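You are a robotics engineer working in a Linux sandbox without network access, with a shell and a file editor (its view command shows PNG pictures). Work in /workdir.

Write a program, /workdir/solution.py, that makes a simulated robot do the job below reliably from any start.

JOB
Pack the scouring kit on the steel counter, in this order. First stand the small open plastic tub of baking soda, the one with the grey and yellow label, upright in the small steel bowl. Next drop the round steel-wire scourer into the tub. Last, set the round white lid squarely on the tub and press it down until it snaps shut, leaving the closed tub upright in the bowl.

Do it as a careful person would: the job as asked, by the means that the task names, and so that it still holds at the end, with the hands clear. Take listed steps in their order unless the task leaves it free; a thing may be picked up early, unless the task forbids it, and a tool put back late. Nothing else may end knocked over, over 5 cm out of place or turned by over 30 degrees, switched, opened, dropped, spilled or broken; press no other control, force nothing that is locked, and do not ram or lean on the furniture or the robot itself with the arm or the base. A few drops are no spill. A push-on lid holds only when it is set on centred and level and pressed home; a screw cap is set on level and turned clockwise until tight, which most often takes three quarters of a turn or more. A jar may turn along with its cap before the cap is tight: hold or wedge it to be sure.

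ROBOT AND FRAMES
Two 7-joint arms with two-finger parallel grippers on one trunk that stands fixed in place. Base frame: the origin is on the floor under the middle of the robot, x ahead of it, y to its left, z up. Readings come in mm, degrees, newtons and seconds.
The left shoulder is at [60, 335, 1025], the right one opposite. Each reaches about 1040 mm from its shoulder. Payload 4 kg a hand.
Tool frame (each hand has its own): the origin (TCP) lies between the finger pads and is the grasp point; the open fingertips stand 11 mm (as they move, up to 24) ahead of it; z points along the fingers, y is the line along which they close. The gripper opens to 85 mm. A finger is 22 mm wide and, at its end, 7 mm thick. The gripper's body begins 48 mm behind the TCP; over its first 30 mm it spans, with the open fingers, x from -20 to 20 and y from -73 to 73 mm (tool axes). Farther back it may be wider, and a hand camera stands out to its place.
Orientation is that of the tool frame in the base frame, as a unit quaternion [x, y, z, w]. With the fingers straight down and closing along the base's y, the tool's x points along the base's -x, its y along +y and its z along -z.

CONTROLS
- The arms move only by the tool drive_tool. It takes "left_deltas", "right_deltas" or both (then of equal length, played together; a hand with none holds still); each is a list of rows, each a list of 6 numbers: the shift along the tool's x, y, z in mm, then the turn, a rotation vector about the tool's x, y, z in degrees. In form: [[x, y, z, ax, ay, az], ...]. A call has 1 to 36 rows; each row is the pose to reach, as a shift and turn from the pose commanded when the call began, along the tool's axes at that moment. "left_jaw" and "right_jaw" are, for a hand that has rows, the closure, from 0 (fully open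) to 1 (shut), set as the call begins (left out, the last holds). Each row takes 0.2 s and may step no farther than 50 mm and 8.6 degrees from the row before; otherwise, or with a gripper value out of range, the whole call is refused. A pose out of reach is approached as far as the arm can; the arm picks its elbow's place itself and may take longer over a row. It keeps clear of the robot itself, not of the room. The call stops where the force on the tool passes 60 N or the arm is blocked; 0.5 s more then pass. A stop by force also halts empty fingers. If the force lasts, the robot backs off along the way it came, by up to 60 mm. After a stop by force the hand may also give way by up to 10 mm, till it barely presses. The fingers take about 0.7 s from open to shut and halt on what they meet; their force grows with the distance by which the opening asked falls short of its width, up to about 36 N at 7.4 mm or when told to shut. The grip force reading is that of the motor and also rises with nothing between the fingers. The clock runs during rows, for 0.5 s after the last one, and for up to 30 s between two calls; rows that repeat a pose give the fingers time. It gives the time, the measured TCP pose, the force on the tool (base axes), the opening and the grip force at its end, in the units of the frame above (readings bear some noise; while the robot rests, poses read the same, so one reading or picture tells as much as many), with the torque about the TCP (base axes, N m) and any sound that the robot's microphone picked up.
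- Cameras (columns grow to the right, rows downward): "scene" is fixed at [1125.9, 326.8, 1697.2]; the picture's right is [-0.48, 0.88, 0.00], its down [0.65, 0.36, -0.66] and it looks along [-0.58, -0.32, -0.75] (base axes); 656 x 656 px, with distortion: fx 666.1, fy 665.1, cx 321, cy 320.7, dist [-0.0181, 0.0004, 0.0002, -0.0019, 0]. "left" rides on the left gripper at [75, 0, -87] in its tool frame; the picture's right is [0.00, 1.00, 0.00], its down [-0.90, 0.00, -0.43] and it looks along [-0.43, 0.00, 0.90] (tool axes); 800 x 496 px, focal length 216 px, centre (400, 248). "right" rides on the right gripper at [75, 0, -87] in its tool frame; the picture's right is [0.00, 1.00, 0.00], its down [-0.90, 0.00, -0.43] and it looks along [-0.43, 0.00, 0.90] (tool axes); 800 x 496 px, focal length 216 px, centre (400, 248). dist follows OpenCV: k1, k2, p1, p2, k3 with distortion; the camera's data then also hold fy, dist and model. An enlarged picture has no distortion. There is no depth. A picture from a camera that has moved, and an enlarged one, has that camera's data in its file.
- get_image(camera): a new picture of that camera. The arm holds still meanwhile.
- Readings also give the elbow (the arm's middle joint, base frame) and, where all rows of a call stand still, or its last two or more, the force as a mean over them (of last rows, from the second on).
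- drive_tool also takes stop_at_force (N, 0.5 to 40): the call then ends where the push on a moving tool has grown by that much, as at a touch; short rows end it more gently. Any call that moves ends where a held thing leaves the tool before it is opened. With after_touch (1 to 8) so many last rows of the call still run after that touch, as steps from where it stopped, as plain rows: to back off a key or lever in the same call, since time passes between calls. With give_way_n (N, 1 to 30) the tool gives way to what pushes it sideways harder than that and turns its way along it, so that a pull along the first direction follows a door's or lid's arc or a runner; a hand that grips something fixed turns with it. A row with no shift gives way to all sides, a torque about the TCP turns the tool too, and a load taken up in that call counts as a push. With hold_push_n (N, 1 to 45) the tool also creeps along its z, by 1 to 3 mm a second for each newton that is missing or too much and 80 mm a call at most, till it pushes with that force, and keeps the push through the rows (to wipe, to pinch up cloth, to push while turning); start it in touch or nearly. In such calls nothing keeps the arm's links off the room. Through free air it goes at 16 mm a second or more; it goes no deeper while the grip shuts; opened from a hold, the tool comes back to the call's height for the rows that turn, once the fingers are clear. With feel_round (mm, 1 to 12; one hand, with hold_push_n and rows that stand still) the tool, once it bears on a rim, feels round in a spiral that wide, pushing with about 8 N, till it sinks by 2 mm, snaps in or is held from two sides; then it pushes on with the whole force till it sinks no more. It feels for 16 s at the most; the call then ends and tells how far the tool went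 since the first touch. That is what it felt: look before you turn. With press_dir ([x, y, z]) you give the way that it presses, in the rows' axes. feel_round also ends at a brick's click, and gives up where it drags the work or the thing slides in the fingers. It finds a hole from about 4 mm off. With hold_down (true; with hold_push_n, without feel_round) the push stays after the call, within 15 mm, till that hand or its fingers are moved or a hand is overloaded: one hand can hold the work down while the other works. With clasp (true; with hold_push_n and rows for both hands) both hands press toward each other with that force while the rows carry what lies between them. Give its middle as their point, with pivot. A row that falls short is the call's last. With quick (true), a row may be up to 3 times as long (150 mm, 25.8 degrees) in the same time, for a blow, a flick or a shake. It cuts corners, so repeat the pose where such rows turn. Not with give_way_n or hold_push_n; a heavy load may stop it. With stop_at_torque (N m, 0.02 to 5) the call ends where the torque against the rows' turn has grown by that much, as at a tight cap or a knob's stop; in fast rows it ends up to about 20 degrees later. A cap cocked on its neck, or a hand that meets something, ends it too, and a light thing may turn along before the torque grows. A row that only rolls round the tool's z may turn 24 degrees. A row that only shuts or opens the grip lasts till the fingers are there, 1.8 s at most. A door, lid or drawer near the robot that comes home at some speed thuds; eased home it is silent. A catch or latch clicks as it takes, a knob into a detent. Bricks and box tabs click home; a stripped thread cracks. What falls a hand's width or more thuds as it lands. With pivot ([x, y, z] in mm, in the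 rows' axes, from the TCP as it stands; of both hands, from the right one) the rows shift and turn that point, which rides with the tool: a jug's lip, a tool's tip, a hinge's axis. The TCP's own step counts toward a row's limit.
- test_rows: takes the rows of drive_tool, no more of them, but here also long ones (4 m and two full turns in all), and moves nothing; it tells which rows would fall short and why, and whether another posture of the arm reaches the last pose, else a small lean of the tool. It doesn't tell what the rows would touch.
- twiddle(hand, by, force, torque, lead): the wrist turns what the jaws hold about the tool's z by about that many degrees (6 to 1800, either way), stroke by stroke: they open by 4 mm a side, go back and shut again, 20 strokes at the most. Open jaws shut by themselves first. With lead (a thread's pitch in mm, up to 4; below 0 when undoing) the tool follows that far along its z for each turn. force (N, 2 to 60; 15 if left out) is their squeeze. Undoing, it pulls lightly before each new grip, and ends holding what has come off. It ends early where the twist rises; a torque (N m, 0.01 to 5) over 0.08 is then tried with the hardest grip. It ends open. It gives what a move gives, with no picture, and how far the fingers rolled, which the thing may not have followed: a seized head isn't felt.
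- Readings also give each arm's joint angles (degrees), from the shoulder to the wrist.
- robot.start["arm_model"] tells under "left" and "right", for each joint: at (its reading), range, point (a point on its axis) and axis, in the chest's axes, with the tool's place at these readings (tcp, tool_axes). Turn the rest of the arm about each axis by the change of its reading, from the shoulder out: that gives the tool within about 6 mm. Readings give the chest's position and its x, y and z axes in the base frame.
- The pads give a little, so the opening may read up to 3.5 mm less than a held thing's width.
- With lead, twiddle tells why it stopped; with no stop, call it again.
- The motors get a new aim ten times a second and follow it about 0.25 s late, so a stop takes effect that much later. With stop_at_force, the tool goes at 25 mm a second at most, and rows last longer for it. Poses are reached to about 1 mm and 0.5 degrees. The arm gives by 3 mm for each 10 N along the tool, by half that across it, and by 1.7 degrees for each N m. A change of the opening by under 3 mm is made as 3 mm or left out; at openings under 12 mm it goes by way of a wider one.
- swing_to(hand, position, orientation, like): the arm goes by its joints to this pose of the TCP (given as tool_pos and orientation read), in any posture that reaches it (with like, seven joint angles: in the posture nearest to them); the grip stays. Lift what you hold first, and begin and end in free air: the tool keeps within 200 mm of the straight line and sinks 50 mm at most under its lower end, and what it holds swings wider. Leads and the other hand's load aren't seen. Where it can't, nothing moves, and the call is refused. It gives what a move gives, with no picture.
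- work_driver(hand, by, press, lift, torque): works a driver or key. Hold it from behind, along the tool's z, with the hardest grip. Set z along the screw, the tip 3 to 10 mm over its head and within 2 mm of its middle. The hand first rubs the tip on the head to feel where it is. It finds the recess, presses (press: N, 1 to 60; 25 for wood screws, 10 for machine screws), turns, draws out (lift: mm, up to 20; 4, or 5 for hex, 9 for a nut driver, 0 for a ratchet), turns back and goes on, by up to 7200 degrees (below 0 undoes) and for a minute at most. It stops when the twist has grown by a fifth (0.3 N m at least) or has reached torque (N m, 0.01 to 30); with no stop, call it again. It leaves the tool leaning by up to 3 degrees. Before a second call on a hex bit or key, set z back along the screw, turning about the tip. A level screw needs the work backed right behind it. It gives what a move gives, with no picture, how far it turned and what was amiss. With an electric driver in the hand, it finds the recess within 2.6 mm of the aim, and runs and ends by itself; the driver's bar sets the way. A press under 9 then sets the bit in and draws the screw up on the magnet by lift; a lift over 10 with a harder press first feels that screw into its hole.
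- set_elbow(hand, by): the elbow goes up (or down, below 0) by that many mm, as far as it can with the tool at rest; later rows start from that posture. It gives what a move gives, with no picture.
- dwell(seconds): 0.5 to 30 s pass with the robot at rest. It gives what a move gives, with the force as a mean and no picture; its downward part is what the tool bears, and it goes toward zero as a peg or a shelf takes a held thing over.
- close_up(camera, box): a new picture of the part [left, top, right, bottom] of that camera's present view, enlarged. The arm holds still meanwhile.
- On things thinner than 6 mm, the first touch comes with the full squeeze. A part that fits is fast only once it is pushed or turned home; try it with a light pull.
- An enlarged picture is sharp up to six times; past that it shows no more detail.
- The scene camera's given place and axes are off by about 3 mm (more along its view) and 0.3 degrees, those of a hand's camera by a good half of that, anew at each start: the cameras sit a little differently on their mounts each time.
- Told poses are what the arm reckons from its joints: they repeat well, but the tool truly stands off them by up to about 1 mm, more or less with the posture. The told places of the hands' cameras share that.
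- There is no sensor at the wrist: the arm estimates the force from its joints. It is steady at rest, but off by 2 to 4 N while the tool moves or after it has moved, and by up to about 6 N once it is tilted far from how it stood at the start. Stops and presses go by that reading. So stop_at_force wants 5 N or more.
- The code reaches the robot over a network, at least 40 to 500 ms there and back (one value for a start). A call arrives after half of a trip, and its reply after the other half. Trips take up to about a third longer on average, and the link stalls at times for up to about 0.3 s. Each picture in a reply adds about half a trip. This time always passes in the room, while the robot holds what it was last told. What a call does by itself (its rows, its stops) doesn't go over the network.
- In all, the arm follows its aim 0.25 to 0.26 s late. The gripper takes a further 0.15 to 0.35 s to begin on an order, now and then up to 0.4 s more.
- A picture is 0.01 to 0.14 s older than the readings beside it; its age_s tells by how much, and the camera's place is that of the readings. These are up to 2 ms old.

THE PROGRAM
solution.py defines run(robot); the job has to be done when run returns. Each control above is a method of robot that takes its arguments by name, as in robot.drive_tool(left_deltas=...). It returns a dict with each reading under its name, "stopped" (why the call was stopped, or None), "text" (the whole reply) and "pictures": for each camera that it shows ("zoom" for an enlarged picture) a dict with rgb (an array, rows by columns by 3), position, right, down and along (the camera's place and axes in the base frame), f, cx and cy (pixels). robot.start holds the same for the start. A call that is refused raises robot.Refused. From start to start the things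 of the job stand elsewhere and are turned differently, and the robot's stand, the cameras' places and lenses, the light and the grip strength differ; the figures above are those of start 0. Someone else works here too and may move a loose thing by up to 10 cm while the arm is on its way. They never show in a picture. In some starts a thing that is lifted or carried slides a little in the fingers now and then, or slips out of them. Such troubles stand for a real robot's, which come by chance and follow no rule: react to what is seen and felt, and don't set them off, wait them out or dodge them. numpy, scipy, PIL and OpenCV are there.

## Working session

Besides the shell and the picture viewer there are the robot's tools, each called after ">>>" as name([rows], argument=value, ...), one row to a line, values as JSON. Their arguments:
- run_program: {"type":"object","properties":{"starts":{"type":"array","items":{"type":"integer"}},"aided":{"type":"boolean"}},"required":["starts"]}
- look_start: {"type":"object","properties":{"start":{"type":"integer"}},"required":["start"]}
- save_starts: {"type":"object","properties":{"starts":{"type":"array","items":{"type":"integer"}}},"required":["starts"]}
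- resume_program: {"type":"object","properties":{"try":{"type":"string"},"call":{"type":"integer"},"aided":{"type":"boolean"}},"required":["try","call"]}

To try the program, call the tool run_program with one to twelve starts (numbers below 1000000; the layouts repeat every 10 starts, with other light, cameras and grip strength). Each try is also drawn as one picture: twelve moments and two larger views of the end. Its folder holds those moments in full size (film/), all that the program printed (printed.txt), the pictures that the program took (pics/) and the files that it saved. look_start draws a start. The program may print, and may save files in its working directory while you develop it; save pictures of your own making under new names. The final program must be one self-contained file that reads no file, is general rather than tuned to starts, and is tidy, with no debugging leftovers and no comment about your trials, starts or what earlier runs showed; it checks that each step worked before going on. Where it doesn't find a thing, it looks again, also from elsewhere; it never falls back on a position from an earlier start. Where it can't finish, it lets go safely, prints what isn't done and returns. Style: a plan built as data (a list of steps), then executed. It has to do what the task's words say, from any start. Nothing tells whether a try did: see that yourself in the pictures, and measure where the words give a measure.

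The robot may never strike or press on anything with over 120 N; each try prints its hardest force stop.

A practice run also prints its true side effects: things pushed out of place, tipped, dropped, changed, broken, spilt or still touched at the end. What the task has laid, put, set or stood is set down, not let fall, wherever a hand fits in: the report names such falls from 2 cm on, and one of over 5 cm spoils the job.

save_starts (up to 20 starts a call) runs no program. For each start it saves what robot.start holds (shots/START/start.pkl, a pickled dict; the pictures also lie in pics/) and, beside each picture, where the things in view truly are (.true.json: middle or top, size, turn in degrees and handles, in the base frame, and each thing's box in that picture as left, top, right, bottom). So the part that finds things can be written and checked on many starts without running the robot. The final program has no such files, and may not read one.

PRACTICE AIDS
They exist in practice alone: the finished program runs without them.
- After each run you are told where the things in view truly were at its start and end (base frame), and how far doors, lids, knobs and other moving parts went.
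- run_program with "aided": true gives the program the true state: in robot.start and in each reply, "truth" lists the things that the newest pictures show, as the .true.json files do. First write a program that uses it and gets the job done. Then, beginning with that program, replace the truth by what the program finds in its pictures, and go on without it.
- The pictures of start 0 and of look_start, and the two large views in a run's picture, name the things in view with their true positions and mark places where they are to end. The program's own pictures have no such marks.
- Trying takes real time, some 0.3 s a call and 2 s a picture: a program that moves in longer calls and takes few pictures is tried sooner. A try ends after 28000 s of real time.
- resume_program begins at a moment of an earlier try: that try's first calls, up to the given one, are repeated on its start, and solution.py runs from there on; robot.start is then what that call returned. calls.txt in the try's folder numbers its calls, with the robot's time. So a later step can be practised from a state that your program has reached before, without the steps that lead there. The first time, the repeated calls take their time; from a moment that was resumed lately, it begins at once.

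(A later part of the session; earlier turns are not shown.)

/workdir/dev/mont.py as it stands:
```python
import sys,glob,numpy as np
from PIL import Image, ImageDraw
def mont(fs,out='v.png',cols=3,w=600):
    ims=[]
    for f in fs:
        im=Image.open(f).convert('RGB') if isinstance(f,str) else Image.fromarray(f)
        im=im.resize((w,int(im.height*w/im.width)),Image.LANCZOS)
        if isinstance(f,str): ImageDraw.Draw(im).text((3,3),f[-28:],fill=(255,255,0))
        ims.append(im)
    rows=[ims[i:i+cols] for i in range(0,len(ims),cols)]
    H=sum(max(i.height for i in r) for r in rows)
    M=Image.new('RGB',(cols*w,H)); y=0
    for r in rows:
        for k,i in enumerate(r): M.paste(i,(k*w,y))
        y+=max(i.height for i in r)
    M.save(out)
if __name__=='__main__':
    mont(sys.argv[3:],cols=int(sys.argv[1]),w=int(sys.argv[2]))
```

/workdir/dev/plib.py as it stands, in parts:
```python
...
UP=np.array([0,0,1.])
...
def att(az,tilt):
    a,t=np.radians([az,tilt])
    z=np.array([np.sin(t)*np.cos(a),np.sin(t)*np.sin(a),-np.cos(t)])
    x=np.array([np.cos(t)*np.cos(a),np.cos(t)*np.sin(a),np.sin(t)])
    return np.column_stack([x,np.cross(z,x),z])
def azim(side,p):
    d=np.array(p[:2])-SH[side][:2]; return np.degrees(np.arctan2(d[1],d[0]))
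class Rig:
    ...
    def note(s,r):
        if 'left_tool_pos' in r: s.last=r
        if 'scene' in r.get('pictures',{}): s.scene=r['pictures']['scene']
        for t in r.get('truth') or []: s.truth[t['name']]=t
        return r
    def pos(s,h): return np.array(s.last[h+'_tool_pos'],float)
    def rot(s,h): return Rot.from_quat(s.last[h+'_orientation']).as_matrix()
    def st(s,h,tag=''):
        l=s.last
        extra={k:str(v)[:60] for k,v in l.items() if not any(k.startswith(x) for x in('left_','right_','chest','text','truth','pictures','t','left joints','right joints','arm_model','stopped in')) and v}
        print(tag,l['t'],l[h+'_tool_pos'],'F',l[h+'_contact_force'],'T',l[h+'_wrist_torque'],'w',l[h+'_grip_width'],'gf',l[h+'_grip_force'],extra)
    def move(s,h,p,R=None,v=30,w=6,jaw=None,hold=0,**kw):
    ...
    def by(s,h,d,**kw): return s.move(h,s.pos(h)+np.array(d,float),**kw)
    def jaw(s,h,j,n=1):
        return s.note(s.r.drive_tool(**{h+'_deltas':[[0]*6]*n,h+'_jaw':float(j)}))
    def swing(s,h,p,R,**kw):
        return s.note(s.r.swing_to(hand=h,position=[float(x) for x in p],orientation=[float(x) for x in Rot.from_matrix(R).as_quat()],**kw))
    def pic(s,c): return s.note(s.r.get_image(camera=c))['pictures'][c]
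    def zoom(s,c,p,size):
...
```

View /workdir/v.png

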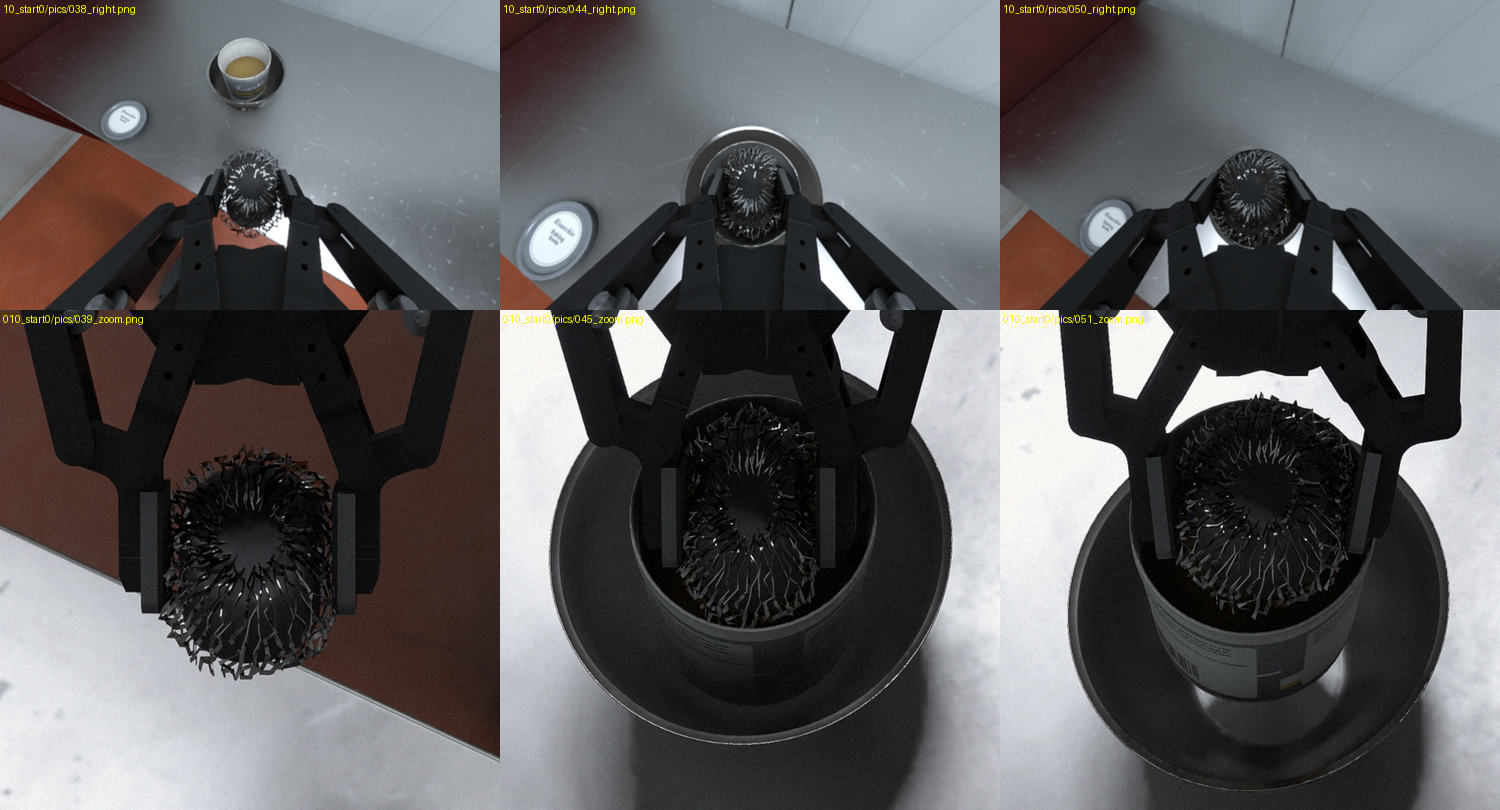

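```bash
cd /workdir; cat > dev/p7.py <<'EOF'
def run(robot):
    g=Rig(robot); h='right'
    def T(n):
        t=g.truth[n]; return np.array(t['centre'])
    def show(n):
        print('    ',{k:v for k,v in g.truth[n].items() if k not in('box','name','corners','size')})
    TUB,BOWL,SC='baking soda tub','small steel bowl','steel scourer'
    g.pic(h); g.pic('scene')
    R2=att(azim(h,T(BOWL)),42)
    g.jaw(h,0); g.by(h,[0,0,8])
    g.jaw(h,1-52/85); g.st(h); show(SC)
    g.by(h,[0,0,120],v=15); g.st(h); show(SC)
    rel=g.rot(h).T@(T(SC)-g.pos(h)); t=T(TUB)
    g.move(h,np.r_[t[:2],940]-R2@rel,R2,v=20); g.st(h,'over')
    g.move(h,np.r_[g.pos(h)[:2],898+25],R2,v=4,stop_at_force=5); g.st(h,'low'); show(SC); show(TUB)
    g.jaw(h,0); g.st(h,'open'); show(SC); show(TUB)
    g.by(h,[0,0,40],v=10); g.pic(h); g.zoom(h,T(TUB)+[0,0,42],130); g.zoom('scene',T(TUB),180); show(SC); show(TUB)
    g.jaw(h,1)
    g.move(h,np.r_[t[:2],940],R2); 
    for z in (925,920,915,910,905):
        g.move(h,np.r_[t[:2],z],R2,v=2,stop_at_force=12); g.st(h,'press'); show(SC)
    g.by(h,[0,0,40],v=10); show(SC); show(TUB)
    g.swing(h,[450,-250,1100],att(0,20))
EOF
cat dev/plib.py dev/p7.py > solution.py
```

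```text
(no output)
```

>>> resume_program(try="008_start0", call=25, aided=true)

```text
start 0: the program ran to its end; ended at 74 s after 22 calls; force stops 0; side effects: none; picture: runs/011_start0/film.png
truly, at the start (base frame, mm): baking soda tub middle [787.0, -154.0, 847.0], turned -60.0 degrees; small steel bowl middle [851.0, 103.0, 839.0], turned -41.0 degrees; steel scourer middle [667.0, -2.0, 822.0], turned 145.0 degrees; lid middle [675.0, 300.0, 809.0], turned -90.0 degrees
truly, at the end (base frame, mm): baking soda tub middle [851.0, 103.0, 853.0], turned -47.0 degrees; small steel bowl middle [851.0, 103.0, 839.0], turned -41.0 degrees; steel scourer middle [852.0, 104.0, 851.0]; lid middle [675.0, 300.0, 809.0], turned -90.0 degrees
 44.9 [667.8, -1.9, 834.1] F [-2.0, -0.2, 3.3] T [0.01, 0.17, -0.01] w 53.5 gf 5.2 {}
     {'centre': [670.0, -2.0, 821.0], 'top_z': 839.0}
 47.9 [668.4, -1.8, 951.7] F [-0.6, -1.5, 2.3] T [0.15, 0.18, 0.19] w 53.5 gf 4.2 {}
     {'centre': [672.0, -2.0, 936.0], 'top_z': 953.0}
over 51.5 [847.0, 104.1, 957.4] F [-0.1, -1.4, 1.3] T [0.09, 0.22, 0.12] w 53.5 gf 4.1 {}
low 54.6 [847.2, 102.5, 922.3] F [-0.5, -1.9, 2.1] T [0.13, 0.23, 0.31] w 53.5 gf 4.8 {}
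     {'centre': [851.0, 104.0, 907.0], 'top_z': 923.0}
     {'centre': [851.0, 103.0, 853.0], 'yaw': -47.0, 'tilt': 3, 'foot_top_z': [808.0, 898.0]}
open 56.0 [847.1, 102.4, 922.2] F [-0.4, -1.7, 2.5] T [0.1, 0.27, 0.32] w 85.1 gf 0.0 {}
     {'centre': [852.0, 105.0, 854.0], 'top_z': 890.0}
     {'centre': [851.0, 103.0, 853.0], 'yaw': -47.0, 'tilt': 3, 'foot_top_z': [808.0, 898.0]}
     {'centre': [852.0, 105.0, 854.0], 'top_z': 890.0}
     {'centre': [851.0, 103.0, 853.0], 'yaw': -47.0, 'tilt': 3, 'foot_top_z': [808.0, 898.0]}
press 63.2 [850.0, 103.5, 922.1] F [-0.3, 0.1, 3.0] T [0.0, 0.37, 0.07] w 0.0 gf 28.5 {}
     {'centre': [852.0, 105.0, 854.0], 'top_z': 890.0}
press 64.2 [850.7, 102.7, 920.1] F [-0.3, -0.3, 2.3] T [0.03, 0.26, 0.04] w 0.0 gf 28.7 {}
     {'centre': [852.0, 105.0, 854.0], 'top_z': 890.0}
press 65.6 [851.2, 103.6, 915.0] F [-0.4, -0.1, 1.5] T [0.13, 0.1, 0.17] w 0.0 gf 27.9 {}
     {'centre': [852.0, 105.0, 854.0], 'top_z': 890.0}
press 67.0 [850.9, 103.1, 910.8] F [0.0, -0.9, 1.1] T [0.19, 0.27, 0.13] w 0.0 gf 28.8 {}
     {'centre': [852.0, 105.0, 853.0], 'top_z': 886.0}
press 68.2 [851.2, 103.2, 904.7] F [-0.1, -0.3, 3.0] T [0.07, 0.39, 0.06] w 0.0 gf 28.0 {}
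     {'centre': [851.0, 104.0, 850.0], 'top_z': 882.0}
     {'centre': [852.0, 104.0, 851.0], 'top_z': 886.0}
     {'centre': [851.0, 103.0, 853.0], 'yaw': -47.0, 'tilt': 3, 'foot_top_z': [808.0, 898.0]}
```

```bash
cd /workdir; python3 dev/mont.py 2 600 $(ls runs/011_start0/pics/*_zoom.png | tail -2); tail -1 runs/011_start0/calls.txt
```

```text
47 74.4 s swing_to
```

View /workdir/v.png

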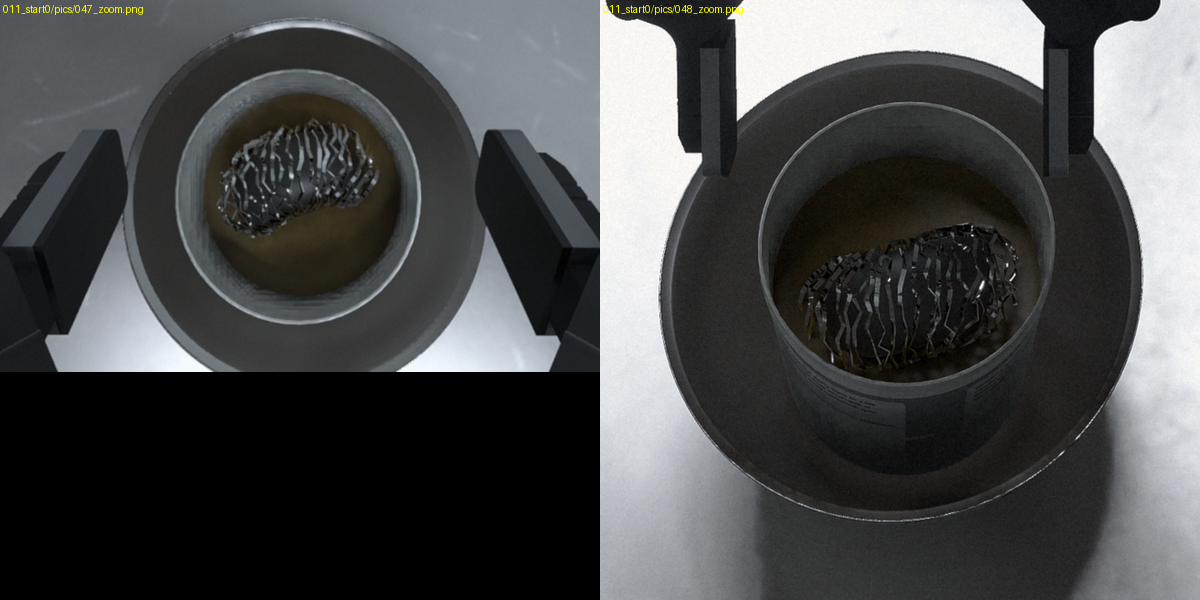

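```bash
cd /workdir; cat > dev/p8.py <<'EOF'
def run(robot):
    g=Rig(robot); h='left'
    def T(n):
        t=g.truth[n]; return np.array(t['centre'])
    def show(n):
        print('    ',n[-4:],{k:v for k,v in g.truth[n].items() if k not in('box','name','corners','size')})
    TUB,BOWL,SC='baking soda tub','small steel bowl','steel scourer'
    g.pic('scene'); L=T('lid')
    R=att(0,65); z=804+14.6+1.5
    g.swing(h,[L[0]-40,L[1],900],R); g.pic(h)
    for k in range(3):
        L=T('lid')
        g.move(h,[L[0]-32,L[1],z+15],R,jaw=0); g.move(h,[L[0]-32,L[1],z],R,v=5); g.move(h,[L[0]-21,L[1],z],R,v=2)
        g.jaw(h,1-76/85,3); g.st(h,'grip')
        if g.last[h+'_grip_width']>84: break
    g.by(h,[0,0,130],v=15); show('lid'); rel=g.rot(h).T@(T('lid')-g.pos(h)); t=T(TUB)
    R2=att(-15,65)
    g.move(h,np.r_[t[:2],930]-R2@rel,R2,v=15); g.pic(h); g.pic('scene'); g.zoom('scene',T(TUB),180); show('lid'); show(TUB)
    g.by(h,np.r_[(t-T('lid'))[:2]+[0,2],0]); show('lid')
    g.by(h,[0,0,-36],v=1.5,stop_at_force=5); g.st(h,'touch'); show('lid'); show(TUB); g.pic(h); g.zoom('scene',T(TUB),180)
    g.jaw(h,0); g.st(h,'open'); show('lid')
    g.by(h,-g.rot(h)[:,2]*20); g.by(h,[0,0,40]); show('lid'); g.pic(h); g.zoom('scene',T(TUB),180)
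    R3=att(-15,30); L=T('lid'); g.jaw(h,1)
    tip=R3@[-11,0,24.5]
    g.move(h,L+[0,0,20]-tip,R3)
    for F in (5,10,15,20,30,40):
        g.by(h,[0,0,-25],v=1,stop_at_force=F); g.st(h,f'press{F}'); show('lid')
        g.by(h,[0,0,8])
    print(g.last['text'][-300:])
    g.by(h,[0,0,60]); g.zoom('scene',T(TUB),180); show('lid'); show(TUB); show(BOWL)
EOF
cat dev/plib.py dev/p8.py > solution.py
```

```text
(no output)
```

>>> resume_program(try="011_start0", call=47, aided=true)

```text
start 0: the program ran to its end; ended at 161 s after 45 calls; force stops 0; side effects: none; picture: runs/012_start0/film.png
truly, at the start (base frame, mm): baking soda tub middle [787.0, -154.0, 847.0], turned -60.0 degrees; small steel bowl middle [851.0, 103.0, 839.0], turned -41.0 degrees; steel scourer middle [667.0, -2.0, 822.0], turned 145.0 degrees; lid middle [675.0, 300.0, 809.0], turned -90.0 degrees
truly, at the end (base frame, mm): baking soda tub middle [853.0, 103.0, 853.0], turned -47.0 degrees; small steel bowl middle [852.0, 103.0, 839.0], turned -42.0 degrees; lid middle [859.0, 103.0, 898.0], turned -97.0 degrees
0.0], 'yaw': -98.0, 'tilt': 0, 'foot_top_z': [895.0, 905.0]}
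      tub {'centre': [851.0, 103.0, 853.0], 'yaw': -47.0, 'tilt': 3, 'foot_top_z': [808.0, 898.0]}
open 115.1 [826.1, 111.6, 911.0] F [1.0, 0.5, -1.3] T [0.52, 0.0, 0.08] w 85.1 gf 0.0 {}
     lid {'centre': [851.0, 105.0, 899.0], 'yaw': -98.0, 'tilt': 2, 'foot_top_z': [892.0, 905.0]}
     lid {'centre': [851.0, 105.0, 899.0], 'yaw': -98.0, 'tilt': 2, 'foot_top_z': [892.0, 905.0]}
press5 126.0 [848.8, 105.9, 929.9] F [0.9, -0.2, 0.9] T [0.28, 0.25, 0.02] w 0.0 gf 25.8 {'stopped': 'stopped in row 20 (left hand): the force on the tool changed'}
     lid {'centre': [851.0, 105.0, 899.0], 'yaw': -98.0, 'tilt': 2, 'foot_top_z': [892.0, 905.0]}
press10 131.6 [849.4, 105.5, 929.6] F [0.0, 0.6, 1.5] T [0.23, 0.26, 0.07] w 0.0 gf 25.9 {'stopped': 'stopped in row 20 (left hand): the force on the tool changed'}
     lid {'centre': [852.0, 105.0, 899.0], 'yaw': -98.0, 'tilt': 2, 'foot_top_z': [892.0, 906.0]}
press15 138.2 [849.7, 105.0, 929.6] F [0.5, -0.2, 1.3] T [0.23, 0.12, 0.16] w 0.0 gf 25.5 {'stopped': 'stopped in row 26 (left hand): the force on the tool changed'}
     lid {'centre': [852.0, 105.0, 899.0], 'yaw': -98.0, 'tilt': 2, 'foot_top_z': [891.0, 906.0]}
press20 144.6 [850.9, 104.8, 928.8] F [-2.7, 1.5, 14.0] T [0.3, 0.19, 0.07] w 0.0 gf 26.2 {}
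     lid {'centre': [853.0, 104.0, 898.0], 'yaw': -98.0, 'tilt': 4, 'foot_top_z': [890.0, 907.0]}
press30 151.3 [853.3, 104.4, 928.0] F [-3.8, 1.6, 27.7] T [0.4, 0.08, 0.14] w 0.0 gf 25.9 {}
     lid {'centre': [856.0, 103.0, 898.0], 'yaw': -97.0, 'tilt': 5, 'foot_top_z': [888.0, 907.0]}
press40 158.2 [856.8, 104.0, 928.5] F [-0.1, -0.8, 2.2] T [0.34, 0.07, 0.21] w 0.0 gf 26.0 {'stopped': 'stopped in row 25 (left hand): the arm was blocked; the comm', 'stops so far': '1'}
     lid {'centre': [859.0, 103.0, 898.0], 'yaw': -97.0, 'tilt': 8, 'foot_top_z': [886.0, 910.0]}
ht_grip_force: 28.3
right_joint angles: [14.7, -2.0, -0.7, 101.9, 5.9, 60.8, -17.2]
right_elbow: [46.8, -339.0, 1445.1]
left joints allow a turn about the tool's z of: [190.0, -200.0]
chest position: [-0.0, -0.0, 1024.8]
chest axes: [[1.0, 0.0, 0.0], [0.0, 1.0, 0.0], [0.0, 0.0, 1.0]]
stops so far: 1
     lid {'centre': [859.0, 103.0, 898.0], 'yaw': -97.0, 'tilt': 8, 'foot_top_z': [886.0, 910.0]}
      tub {'centre': [853.0, 103.0, 853.0], 'yaw': -47.0, 'tilt': 4, 'foot_top_z': [808.0, 898.0]}
     bowl {'centre': [852.0, 103.0, 839.0], 'yaw': -42.0, 'tilt': 0, 'foot_top_z': [804.0, 873.0]}
```

```bash
cd /workdir; head -12 runs/012_start0/printed.txt | cut -c1-200; python3 dev/mont.py 4 420 $(ls runs/012_start0/pics/*_zoom.png | tail -4) $(ls runs/012_start0/pics/*_left.png | tail -4)
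```

```text
grip 88.6 [653.6, 299.9, 820.8] F [-0.3, 1.1, 0.4] T [0.39, -0.06, 0.05] w 76.6 gf 0.0 {}
grip 94.5 [674.4, 300.7, 821.5] F [-1.4, -0.2, 0.1] T [0.39, -0.38, 0.22] w 81.8 gf 20.8 {}
grip 100.5 [684.2, 300.1, 819.9] F [-0.8, 0.5, -1.1] T [0.4, -0.09, 0.06] w 85.1 gf 34.1 {}
     lid {'centre': [710.0, 299.0, 939.0], 'yaw': -83.0, 'tilt': 0, 'foot_top_z': [934.0, 944.0]}
     lid {'centre': [851.0, 103.0, 930.0], 'yaw': -98.0, 'tilt': 0, 'foot_top_z': [925.0, 935.0]}
      tub {'centre': [851.0, 103.0, 853.0], 'yaw': -47.0, 'tilt': 3, 'foot_top_z': [808.0, 898.0]}
     lid {'centre': [851.0, 105.0, 930.0], 'yaw': -98.0, 'tilt': 0, 'foot_top_z': [924.0, 935.0]}
touch 113.4 [826.1, 111.6, 911.0] F [1.0, 0.4, -0.8] T [0.5, 0.01, 0.08] w 85.1 gf 34.4 {'stopped': 'stopped in row 23 (left hand): the force on the tool changed'}
     lid {'centre': [851.0, 105.0, 900.0], 'yaw': -98.0, 'tilt': 0, 'foot_top_z': [895.0, 905.0]}
      tub {'centre': [851.0, 103.0, 853.0], 'yaw': -47.0, 'tilt': 3, 'foot_top_z': [808.0, 898.0]}
open 115.1 [826.1, 111.6, 911.0] F [1.0, 0.5, -1.3] T [0.52, 0.0, 0.08] w 85.1 gf 0.0 {}
     lid {'centre': [851.0, 105.0, 899.0], 'yaw': -98.0, 'tilt': 2, 'foot_top_z': [892.0, 905.0]}
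```

View /workdir/v.png

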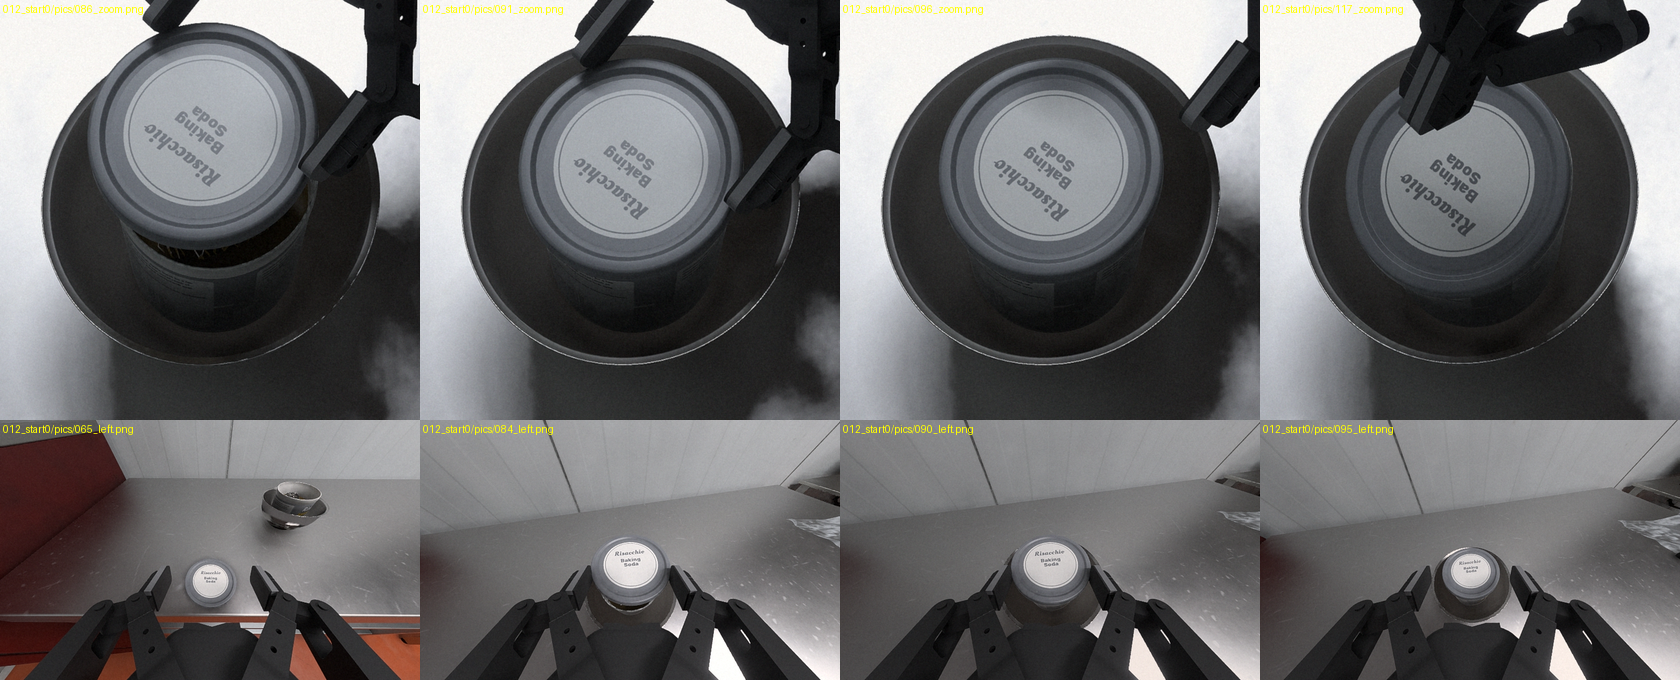

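```bash
cd /workdir; cat > dev/p9.py <<'EOF'
def run(robot):
    g=Rig(robot); h='left'
    def lid():
        t=g.truth['lid']; return np.array(t['centre'])
    L=lid(); X0=L.copy(); tilt=60; t=np.radians(tilt); z=804+15+1.5
    g.swing(h,[L[0]-40,L[1],900],att(0,40)); g.pic(h)
    for az in list(range(-36,37,2)):
        R=att(az,tilt); f=np.array([np.cos(np.radians(az)),np.sin(np.radians(az)),0]); L=lid()*[1,1,0]
        g.move(h,L-32*f+UP*z,R,v=8,jaw=0)
        g.move(h,L-22*f+UP*z,R,v=2); rel=g.truth['lid']['yaw']+90-az; a=lid(); off=(a-g.pos(h))@f
        g.jaw(h,1-77/85,3)
        w,F=g.last[h+'_grip_width'],g.last[h+'_grip_force']
        print(az,rel,g.truth['lid']['yaw']+90-az,f'{off:.0f} {(lid()-a)@f:.0f}',w,F)
        p=g.pos(h)
        if w>81 and np.linalg.norm(X0-lid())>15:
            g.by(h,[0,0,4],v=4); g.move(h,X0+(p-lid())*[1,1,0]+[0,0,z-809+4],v=20); g.by(h,[0,0,-4],v=6)
        g.jaw(h,0); g.by(h,-8*f)
EOF
cat dev/plib.py dev/p9.py > solution.py
```

```text
(no output)
```

>>> run_program(starts=[0], aided=true)

```text
start 0: the program ran to its end; ended at 287 s after 220 calls; force stops 0; side effects: none; picture: runs/013_start0/film.png
truly, at the start (base frame, mm): baking soda tub middle [787.0, -154.0, 847.0], turned -60.0 degrees; small steel bowl middle [851.0, 103.0, 839.0], turned -41.0 degrees; steel scourer middle [667.0, -2.0, 822.0], turned 145.0 degrees; lid middle [675.0, 300.0, 809.0], turned -90.0 degrees
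truly, at the end (base frame, mm): baking soda tub middle [787.0, -154.0, 847.0], turned -60.0 degrees; small steel bowl middle [851.0, 103.0, 839.0], turned -41.0 degrees; steel scourer middle [667.0, -2.0, 822.0], turned 145.0 degrees; lid middle [681.0, 305.0, 809.0], turned -25.0 degrees; baked arepa middle [763.0, 265.0, 466.0]; baked arepa middle [763.0, 150.0, 466.0]; arepa tray middle [820.0, 150.0, 462.0], turned -88.0 degrees; baked arepa middle [763.0, 35.0, 466.0]
-36 36.0 36.0 24 2 85.1 32.8
-34 34.0 34.0 24 0 85.1 33.8
-32 32.0 32.0 24 0 85.1 33.5
-30 31.0 31.0 25 1 84.8 31.4
-28 30.0 30.0 25 0 85.1 31.8
-26 29.0 29.0 25 1 84.8 30.8
-24 28.0 29.0 26 1 83.5 20.8
-22 28.0 29.0 25 3 83.5 21.8
-20 28.0 29.0 25 1 84.5 32.6
-18 28.0 29.0 25 1 84.5 28.9
-16 27.0 29.0 25 2 83.5 21.1
-14 28.0 29.0 25 2 84.2 21.5
-12 28.0 29.0 25 2 84.2 21.3
-10 28.0 29.0 25 2 84.2 21.8
-8 27.0 29.0 25 3 83.5 20.9
-6 28.0 29.0 25 2 84.2 25.6
-4 28.0 29.0 25 3 83.5 21.5
-2 28.0 29.0 26 2 83.5 21.1
0 28.0 29.0 26 1 84.5 28.5
2 28.0 29.0 26 2 83.5 21.3
4 28.0 29.0 25 2 84.2 21.9
6 28.0 29.0 25 2 84.2 20.7
8 28.0 29.0 25 2 83.5 21.4
10 28.0 29.0 25 2 84.2 21.0
12 28.0 29.0 25 1 84.2 25.0
14 28.0 29.0 26 2 83.5 21.3
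16 28.0 29.0 25 2 84.2 22.2
18 28.0 29.0 25 1 84.2 21.4
20 28.0 29.0 25 2 84.2 21.5
22 28.0 29.0 26 3 83.5 21.4
24 29.0 29.0 26 0 85.1 31.9
26 28.0 29.0 25 2 84.5 28.3
28 27.0 29.0 25 2 84.2 21.5
30 27.0 29.0 25 2 83.5 21.3
32 27.0 29.0 25 3 83.5 21.1
34 28.0 29.0 25 2 84.2 21.6
36 27.0 29.0 26 2 83.5 20.9
```

```bash
cd /workdir; cat > dev/p9.py <<'EOF'
def run(robot):
    g=Rig(robot); h='left'
    def lid():
        t=g.truth['lid']; return np.array(t['centre'])
    L=lid(); X0=L.copy(); tilt=60; t=np.radians(tilt); z=804+15+1.5
    g.swing(h,[L[0]-40,L[1],900],att(0,40)); g.pic(h)
    for want in list(range(-24,25,2)):
        az=g.truth['lid']['yaw']+90-want
        R=att(az,tilt); f=np.array([np.cos(np.radians(az)),np.sin(np.radians(az)),0]); L=lid()*[1,1,0]
        g.move(h,L-32*f+UP*z,R,v=8,jaw=0)
        g.move(h,L-22*f+UP*z,R,v=2); rel=g.truth['lid']['yaw']+90-az; a=lid(); off=(a-g.pos(h))@f
        g.jaw(h,1-77/85,3)
        w,F=g.last[h+'_grip_width'],g.last[h+'_grip_force']
        print(az,rel,g.truth['lid']['yaw']+90-az,f'{off:.0f} {(lid()-a)@f:.0f}',w,F)
        p=g.pos(h)
        if w>81:
            g.by(h,[0,0,4],v=4); R0=att(-(g.truth['lid']['yaw']+90-az),tilt); rl=g.rot(h).T@(lid()-g.pos(h))
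            g.move(h,X0+[0,0,4]-R0@rl,R0,v=20); g.move(h,np.r_[g.pos(h)[:2],z],v=6)
        g.jaw(h,0); g.by(h,-8*g.rot(h)[:,2]*[1,1,0])
EOF
cat dev/plib.py dev/p9.py > solution.py
```

```text
(no output)
```

>>> run_program(starts=[0,1], aided=true)

```text
start 0: the program ran to its end; ended at 230 s after 193 calls; force stops 0; side effects: none; picture: runs/014_start0/film.png
truly, at the start (base frame, mm): baking soda tub middle [787.0, -154.0, 847.0], turned -60.0 degrees; small steel bowl middle [851.0, 103.0, 839.0], turned -41.0 degrees; steel scourer middle [667.0, -2.0, 822.0], turned 145.0 degrees; lid middle [675.0, 300.0, 809.0], turned -90.0 degrees
truly, at the end (base frame, mm): baking soda tub middle [787.0, -154.0, 847.0], turned -60.0 degrees; small steel bowl middle [851.0, 103.0, 839.0], turned -41.0 degrees; steel scourer middle [667.0, -2.0, 822.0], turned 145.0 degrees; lid middle [675.0, 299.0, 809.0], turned -90.0 degrees; baked arepa middle [763.0, 265.0, 466.0]; baked arepa middle [763.0, 150.0, 466.0]; arepa tray middle [820.0, 150.0, 462.0], turned -88.0 degrees
24.0 -24.0 -29.0 26 4 81.5 21.0
18.0 -22.0 -23.0 27 9 77.5 0.7
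15.0 -19.0 -16.0 26 4 82.5 17.1
18.0 -18.0 -16.0 25 2 83.5 21.2
16.0 -16.0 -16.0 25 0 85.1 32.1
15.0 -14.0 -14.0 25 0 85.1 31.8
12.0 -12.0 -12.0 25 0 85.1 33.0
10.0 -10.0 -10.0 24 1 85.1 33.7
8.0 -9.0 -9.0 24 0 85.1 33.5
6.0 -6.0 -6.0 25 2 84.8 32.3
3.0 -4.0 -6.0 26 2 83.2 20.7
1.0 -2.0 -6.0 26 5 81.2 19.7
1.0 0.0 -1.0 26 9 77.2 0.0
-2.0 2.0 6.0 26 5 81.2 20.5
-3.0 4.0 6.0 26 3 83.2 21.3
-5.0 6.0 6.0 26 1 84.5 31.1
-7.0 7.0 7.0 25 0 85.1 32.0
-9.0 10.0 10.0 24 1 84.8 32.3
-12.0 13.0 13.0 24 0 85.1 33.5
-15.0 14.0 14.0 24 0 85.1 31.6
-16.0 15.0 15.0 25 1 85.1 32.7
-18.0 18.0 16.0 25 2 83.2 21.5
-20.0 20.0 16.0 26 4 81.8 20.5
-22.0 22.0 23.0 27 9 77.2 0.5
-23.0 25.0 28.0 26 4 81.8 17.0

start 1: the program ran to its end; ended at 265 s after 193 calls; force stops 0; side effects: none; picture: runs/014_start1/film.png
truly, at the start (base frame, mm): baking soda tub middle [802.0, -23.0, 847.0], turned -35.0 degrees; small steel bowl middle [534.0, 158.0, 839.0], turned -38.0 degrees; steel scourer middle [649.0, -311.0, 822.0], turned 45.0 degrees; lid middle [600.0, 334.0, 809.0], turned -90.0 degrees
truly, at the end (base frame, mm): baking soda tub middle [802.0, -23.0, 847.0], turned -35.0 degrees; small steel bowl middle [533.0, 153.0, 839.0], turned -35.0 degrees; steel scourer middle [649.0, -311.0, 822.0], turned 45.0 degrees; lid middle [624.0, 324.0, 809.0], turned -92.0 degrees
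24.0 -25.0 -25.0 26 1 84.2 21.1
21.0 -21.0 -20.0 26 2 83.5 21.5
20.0 -19.0 -19.0 26 0 85.0 20.4
18.0 -17.0 -17.0 25 0 85.0 19.9
16.0 -15.0 -15.0 24 1 85.0 20.2
14.0 -14.0 -14.0 25 0 85.0 20.1
12.0 -11.0 -11.0 24 0 85.0 20.1
10.0 -10.0 -10.0 24 1 85.0 20.5
8.0 -8.0 -8.0 25 0 85.0 19.9
6.0 -6.0 -6.0 25 1 85.0 19.8
4.0 -5.0 -5.0 26 0 85.0 20.8
2.0 -2.0 -3.0 26 1 84.2 18.6
0.0 0.0 0.0 27 9 77.6 0.7
-2.0 2.0 3.0 27 2 83.9 21.5
-4.0 5.0 5.0 26 0 85.0 20.0
-7.0 7.0 7.0 24 1 85.0 20.5
-8.0 9.0 8.0 25 0 85.0 19.8
-9.0 10.0 10.0 24 0 85.0 20.2
-12.0 12.0 12.0 24 0 85.0 19.7
-14.0 14.0 14.0 25 0 85.0 20.6
-16.0 16.0 16.0 25 0 84.6 20.7
-18.0 18.0 18.0 26 0 85.0 20.5
-20.0 19.0 19.0 25 1 85.0 20.4
-22.0 22.0 22.0 26 8 78.4 1.6
-24.0 23.0 22.0 27 8 78.0 2.1
```

```bash
cd /workdir; cat > dev/p10.py <<'EOF'
import pickle
def run(robot):
    g=Rig(robot); out={'survey':{},'zoom':[],'near':[]}
    rows={}
    for h,s in (('left',1),('right',-1)):
        p0,R0=g.pos(h),g.rot(h); p=np.array([400,300*s,1150.]); R=att(0,30)
        m=robot.start['arm_model'][h]; sg=-np.sign(m['at'][6]*np.dot(m['axis'][6],np.array(m['tool_axes'])[:,2]))
        Rz=lambda a:Rot.from_rotvec([0,0,a],degrees=True)
        rest=(Rot.from_matrix(R0.T@R)*Rz(-180*sg)).as_rotvec()
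        rows[h+'_deltas']=[[float(x) for x in np.r_[R0.T@(p-p0)*min(1,2*k),(Rot.from_rotvec(rest*k)*Rz(180*sg*k)).as_rotvec(degrees=True)]] for k in np.linspace(0,1,25)[1:]]
    for part in (0,1):
        if part==0: r=g.note(robot.drive_tool(**{k:v[:18] for k,v in rows.items()}))
        else:
            g.move('left',[400,300,1150],att(0,30)); g.move('right',[400,-300,1150],att(0,30))
    print(g.last['left_joint angles'],g.last['right_joint angles'],g.pos('left'),g.pos('right'))
    for c in ('left','right','scene'): out['survey'][c]=g.pic(c)
    T={k:np.array(v['centre']) for k,v in g.truth.items() if k in('lid','baking soda tub','small steel bowl','steel scourer')}
    if 'lid' not in T: T['lid']=np.array([690,270,809.]); print('no lid')
    out['truth']=T
    for k,p in T.items():
        out['zoom'].append((k,g.zoom('left' if p[1]>0 else 'right',p,200)))
    pickle.dump(out,open('data.pkl','wb'))
EOF
cat dev/plib.py dev/p10.py > solution.py
```

```text
(no output)
```

>>> run_program(starts=[0,1,2,3,4,5,6,7,8,9], aided=true)

```text
start 0: the program ran to its end; ended at 10 s after 10 calls; force stops 0; side effects: none; picture: runs/015_start0/film.png
truly, at the start (base frame, mm): baking soda tub middle [787.0, -154.0, 847.0], turned -60.0 degrees; small steel bowl middle [851.0, 103.0, 839.0], turned -41.0 degrees; steel scourer middle [667.0, -2.0, 822.0], turned 145.0 degrees; lid middle [675.0, 300.0, 809.0], turned -90.0 degrees
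truly, at the end (base frame, mm): baking soda tub middle [787.0, -154.0, 847.0], turned -60.0 degrees; small steel bowl middle [851.0, 103.0, 839.0], turned -41.0 degrees; steel scourer middle [667.0, -2.0, 822.0], turned 145.0 degrees; lid middle [675.0, 300.0, 809.0], turned -90.0 degrees
[-30.1, -19.5, -23.6, 108.3, -12.1, 60.1, 9.0] [1.1, -17.3, -5.1, 108.6, 2.1, 59.0, -7.0] [ 399.9  299.6 1149.7] [ 400.6 -299.7 1150.5]

start 1: the program ran to its end; ended at 12 s after 10 calls; force stops 0; side effects: none; picture: runs/015_start1/film.png
truly, at the start (base frame, mm): baking soda tub middle [802.0, -23.0, 847.0], turned -35.0 degrees; small steel bowl middle [534.0, 158.0, 839.0], turned -38.0 degrees; steel scourer middle [649.0, -311.0, 822.0], turned 45.0 degrees; lid middle [600.0, 334.0, 809.0], turned -90.0 degrees
truly, at the end (base frame, mm): baking soda tub middle [802.0, -23.0, 847.0], turned -35.0 degrees; small steel bowl middle [534.0, 158.0, 839.0], turned -38.0 degrees; steel scourer middle [649.0, -311.0, 822.0], turned 45.0 degrees; lid middle [600.0, 334.0, 809.0], turned -90.0 degrees
[-29.6, -19.7, -23.2, 108.7, -12.1, 59.7, 9.0] [-32.2, -20.0, -24.5, 108.6, -13.2, 60.0, 10.0] [ 399.8  299.7 1149.5] [ 399.6 -300.4 1149.7]

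start 2: the program ran to its end; ended at 10 s after 10 calls; force stops 0; side effects: none; picture: runs/015_start2/film.png
truly, at the start (base frame, mm): baking soda tub middle [797.0, -9.0, 847.0], turned -98.0 degrees; small steel bowl middle [808.0, 171.0, 839.0], turned 39.0 degrees; steel scourer middle [540.0, -329.0, 822.0], turned 13.0 degrees; lid middle [539.0, 300.0, 809.0], turned -90.0 degrees
truly, at the end (base frame, mm): baking soda tub middle [797.0, -9.0, 847.0], turned -98.0 degrees; small steel bowl middle [808.0, 171.0, 839.0], turned 39.0 degrees; steel scourer middle [540.0, -329.0, 822.0], turned 13.0 degrees; lid middle [539.0, 300.0, 809.0], turned -90.0 degrees; bench scraper middle [602.0, -529.0, 816.0], turned 176.0 degrees
[-29.1, -19.7, -22.8, 108.6, -11.9, 59.6, 8.9] [-36.5, -20.5, -26.8, 108.1, -15.5, 61.0, 12.8] [ 400.1  299.7 1150.4] [ 400.  -299.9 1150.7]

start 3: the program ran to its end; ended at 9 s after 10 calls; force stops 0; side effects: none; picture: runs/015_start3/film.png
truly, at the start (base frame, mm): baking soda tub middle [654.0, -219.0, 847.0], turned -14.0 degrees; small steel bowl middle [810.0, 90.0, 839.0], turned -25.0 degrees; steel scourer middle [670.0, -90.0, 822.0], turned 31.0 degrees; lid middle [513.0, 200.0, 809.0], turned -90.0 degrees
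truly, at the end (base frame, mm): baking soda tub middle [654.0, -219.0, 847.0], turned -14.0 degrees; small steel bowl middle [810.0, 90.0, 839.0], turned -25.0 degrees; steel scourer middle [670.0, -90.0, 822.0], turned 31.0 degrees; lid middle [513.0, 200.0, 809.0], turned -90.0 degrees
[-0.1, -17.6, -5.4, 108.9, 1.0, 58.5, -5.7] [-87.9, -38.3, -39.1, 107.9, -45.9, 82.5, 48.6] [ 400.2  299.4 1150. ] [ 400.1 -300.3 1149.8]

start 4: the program ran to its end; ended at 10 s after 10 calls; force stops 0; side effects: none; picture: runs/015_start4/film.png
truly, at the start (base frame, mm): baking soda tub middle [693.0, 85.0, 847.0], turned -143.0 degrees; small steel bowl middle [865.0, 295.0, 839.0], turned -118.0 degrees; steel scourer middle [824.0, -186.0, 822.0], turned -128.0 degrees; lid middle [685.0, 250.0, 809.0], turned -90.0 degrees
truly, at the end (base frame, mm): baking soda tub middle [693.0, 85.0, 847.0], turned -143.0 degrees; small steel bowl middle [865.0, 295.0, 839.0], turned -118.0 degrees; steel scourer middle [824.0, -186.0, 822.0], turned -128.0 degrees; lid middle [685.0, 250.0, 809.0], turned -90.0 degrees
[-56.5, -25.0, -35.3, 108.0, -26.7, 65.3, 25.8] [-35.9, -20.4, -26.8, 108.3, -14.7, 60.7, 11.8] [ 400.8  299.5 1150.3] [ 400.2 -299.6 1150. ]

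start 5: the program ran to its end; ended at 11 s after 10 calls; force stops 0; side effects: none; picture: runs/015_start5/film.png
truly, at the start (base frame, mm): baking soda tub middle [620.0, 0.0, 847.0], turned -171.0 degrees; small steel bowl middle [763.0, -36.0, 839.0], turned -91.0 degrees; steel scourer middle [762.0, -475.0, 822.0], turned 82.0 degrees; lid middle [668.0, 200.0, 809.0], turned -90.0 degrees
truly, at the end (base frame, mm): baking soda tub middle [620.0, 0.0, 847.0], turned -171.0 degrees; small steel bowl middle [763.0, -36.0, 839.0], turned -91.0 degrees; steel scourer middle [762.0, -475.0, 822.0], turned 82.0 degrees; lid middle [668.0, 200.0, 809.0], turned -90.0 degrees
[-57.9, -25.9, -35.8, 108.3, -27.4, 65.5, 26.4] [-87.9, -38.1, -38.7, 108.2, -46.4, 82.5, 49.2] [ 399.8  299.8 1149.7] [ 400.2 -300.9 1150.3]

start 6: the program ran to its end; ended at 10 s after 10 calls; force stops 0; side effects: none; picture: runs/015_start6/film.png
truly, at the start (base frame, mm): baking soda tub middle [968.0, -35.0, 847.0], turned -25.0 degrees; small steel bowl middle [771.0, 132.0, 839.0], turned -29.0 degrees; steel scourer middle [814.0, -54.0, 822.0], turned 29.0 degrees
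truly, at the end (base frame, mm): baking soda tub middle [968.0, -35.0, 847.0], turned -25.0 degrees; small steel bowl middle [771.0, 132.0, 839.0], turned -29.0 degrees; steel scourer middle [814.0, -54.0, 822.0], turned 29.0 degrees
[-17.4, -18.4, -16.2, 108.7, -6.2, 58.9, 2.5] [-10.2, -17.6, -12.1, 108.5, -2.8, 59.0, -1.6] [ 399.7  299.9 1150. ] [ 399.7 -299.3 1149.4]
no lid

start 7: the program ran to its end; ended at 15 s after 10 calls; force stops 0; side effects: none; picture: runs/015_start7/film.png
truly, at the start (base frame, mm): baking soda tub middle [827.0, -165.0, 847.0], turned 49.0 degrees; small steel bowl middle [798.0, 170.0, 839.0], turned -80.0 degrees; steel scourer middle [741.0, -327.0, 822.0], turned -34.0 degrees
truly, at the end (base frame, mm): baking soda tub middle [827.0, -165.0, 847.0], turned 49.0 degrees; small steel bowl middle [798.0, 170.0, 839.0], turned -80.0 degrees; steel scourer middle [741.0, -327.0, 822.0], turned -34.0 degrees; lid middle [624.0, 300.0, 809.0], turned -90.0 degrees
[6.6, -17.5, -1.6, 109.0, 4.3, 58.7, -9.4] [-134.1, 19.4, -152.9, 108.6, 20.1, 60.7, -23.6] [ 400.   299.5 1149.8] [ 399.9 -300.  1149.7]

start 8: the program ran to its end; ended at 15 s after 10 calls; force stops 0; side effects: none; picture: runs/015_start8/film.png
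truly, at the start (base frame, mm): baking soda tub middle [712.0, -172.0, 847.0], turned 130.0 degrees; small steel bowl middle [762.0, 263.0, 839.0], turned -17.0 degrees; steel scourer middle [421.0, -304.0, 822.0], turned 135.0 degrees; lid middle [518.0, 250.0, 809.0], turned -90.0 degrees
truly, at the end (base frame, mm): baking soda tub middle [712.0, -172.0, 847.0], turned 130.0 degrees; small steel bowl middle [762.0, 263.0, 839.0], turned -17.0 degrees; steel scourer middle [421.0, -304.0, 822.0], turned 135.0 degrees; lid middle [518.0, 250.0, 809.0], turned -90.0 degrees
[-0.3, -17.4, -5.8, 108.8, 1.4, 58.7, -6.2] [1.6, -17.7, -4.4, 109.2, 2.1, 58.3, -6.9] [ 400.7  299.6 1149.6] [ 400.2 -300.3 1149.1]

start 9: the program ran to its end; ended at 9 s after 10 calls; force stops 0; side effects: none; picture: runs/015_start9/film.png
truly, at the start (base frame, mm): baking soda tub middle [731.0, -91.0, 847.0], turned -61.0 degrees; small steel bowl middle [928.0, 161.0, 839.0], turned 102.0 degrees; steel scourer middle [853.0, -106.0, 822.0], turned -32.0 degrees
truly, at the end (base frame, mm): baking soda tub middle [731.0, -91.0, 847.0], turned -61.0 degrees; small steel bowl middle [928.0, 161.0, 839.0], turned 102.0 degrees; steel scourer middle [853.0, -106.0, 822.0], turned -32.0 degrees; lid middle [639.0, 250.0, 809.0], turned -90.0 degrees
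[-1.7, -17.4, -6.5, 108.7, 0.5, 58.8, -4.8] [-0.2, -17.6, -5.7, 109.0, 1.4, 58.5, -6.0] [ 400.4  299.8 1149.8] [ 399.7 -300.2 1149.7]
```

```bash
cd /workdir
python3 - <<'EOF'
import pickle,sys
sys.path.insert(0,'dev')
from mont import mont
D=[pickle.load(open(f'runs/015_start{i}/data.pkl','rb')) for i in range(10)]
mont([D[i]['survey'][c]['rgb'] for i in (1,6,8) for c in ('left','right')],cols=2,w=800)
mont([z['rgb'][:,152:648] for i in range(10) for k,z in sorted(D[i]['zoom'],key=lambda a:a[0])],out='v2.png',cols=8,w=220)
EOF
```

```text
(no output)
```

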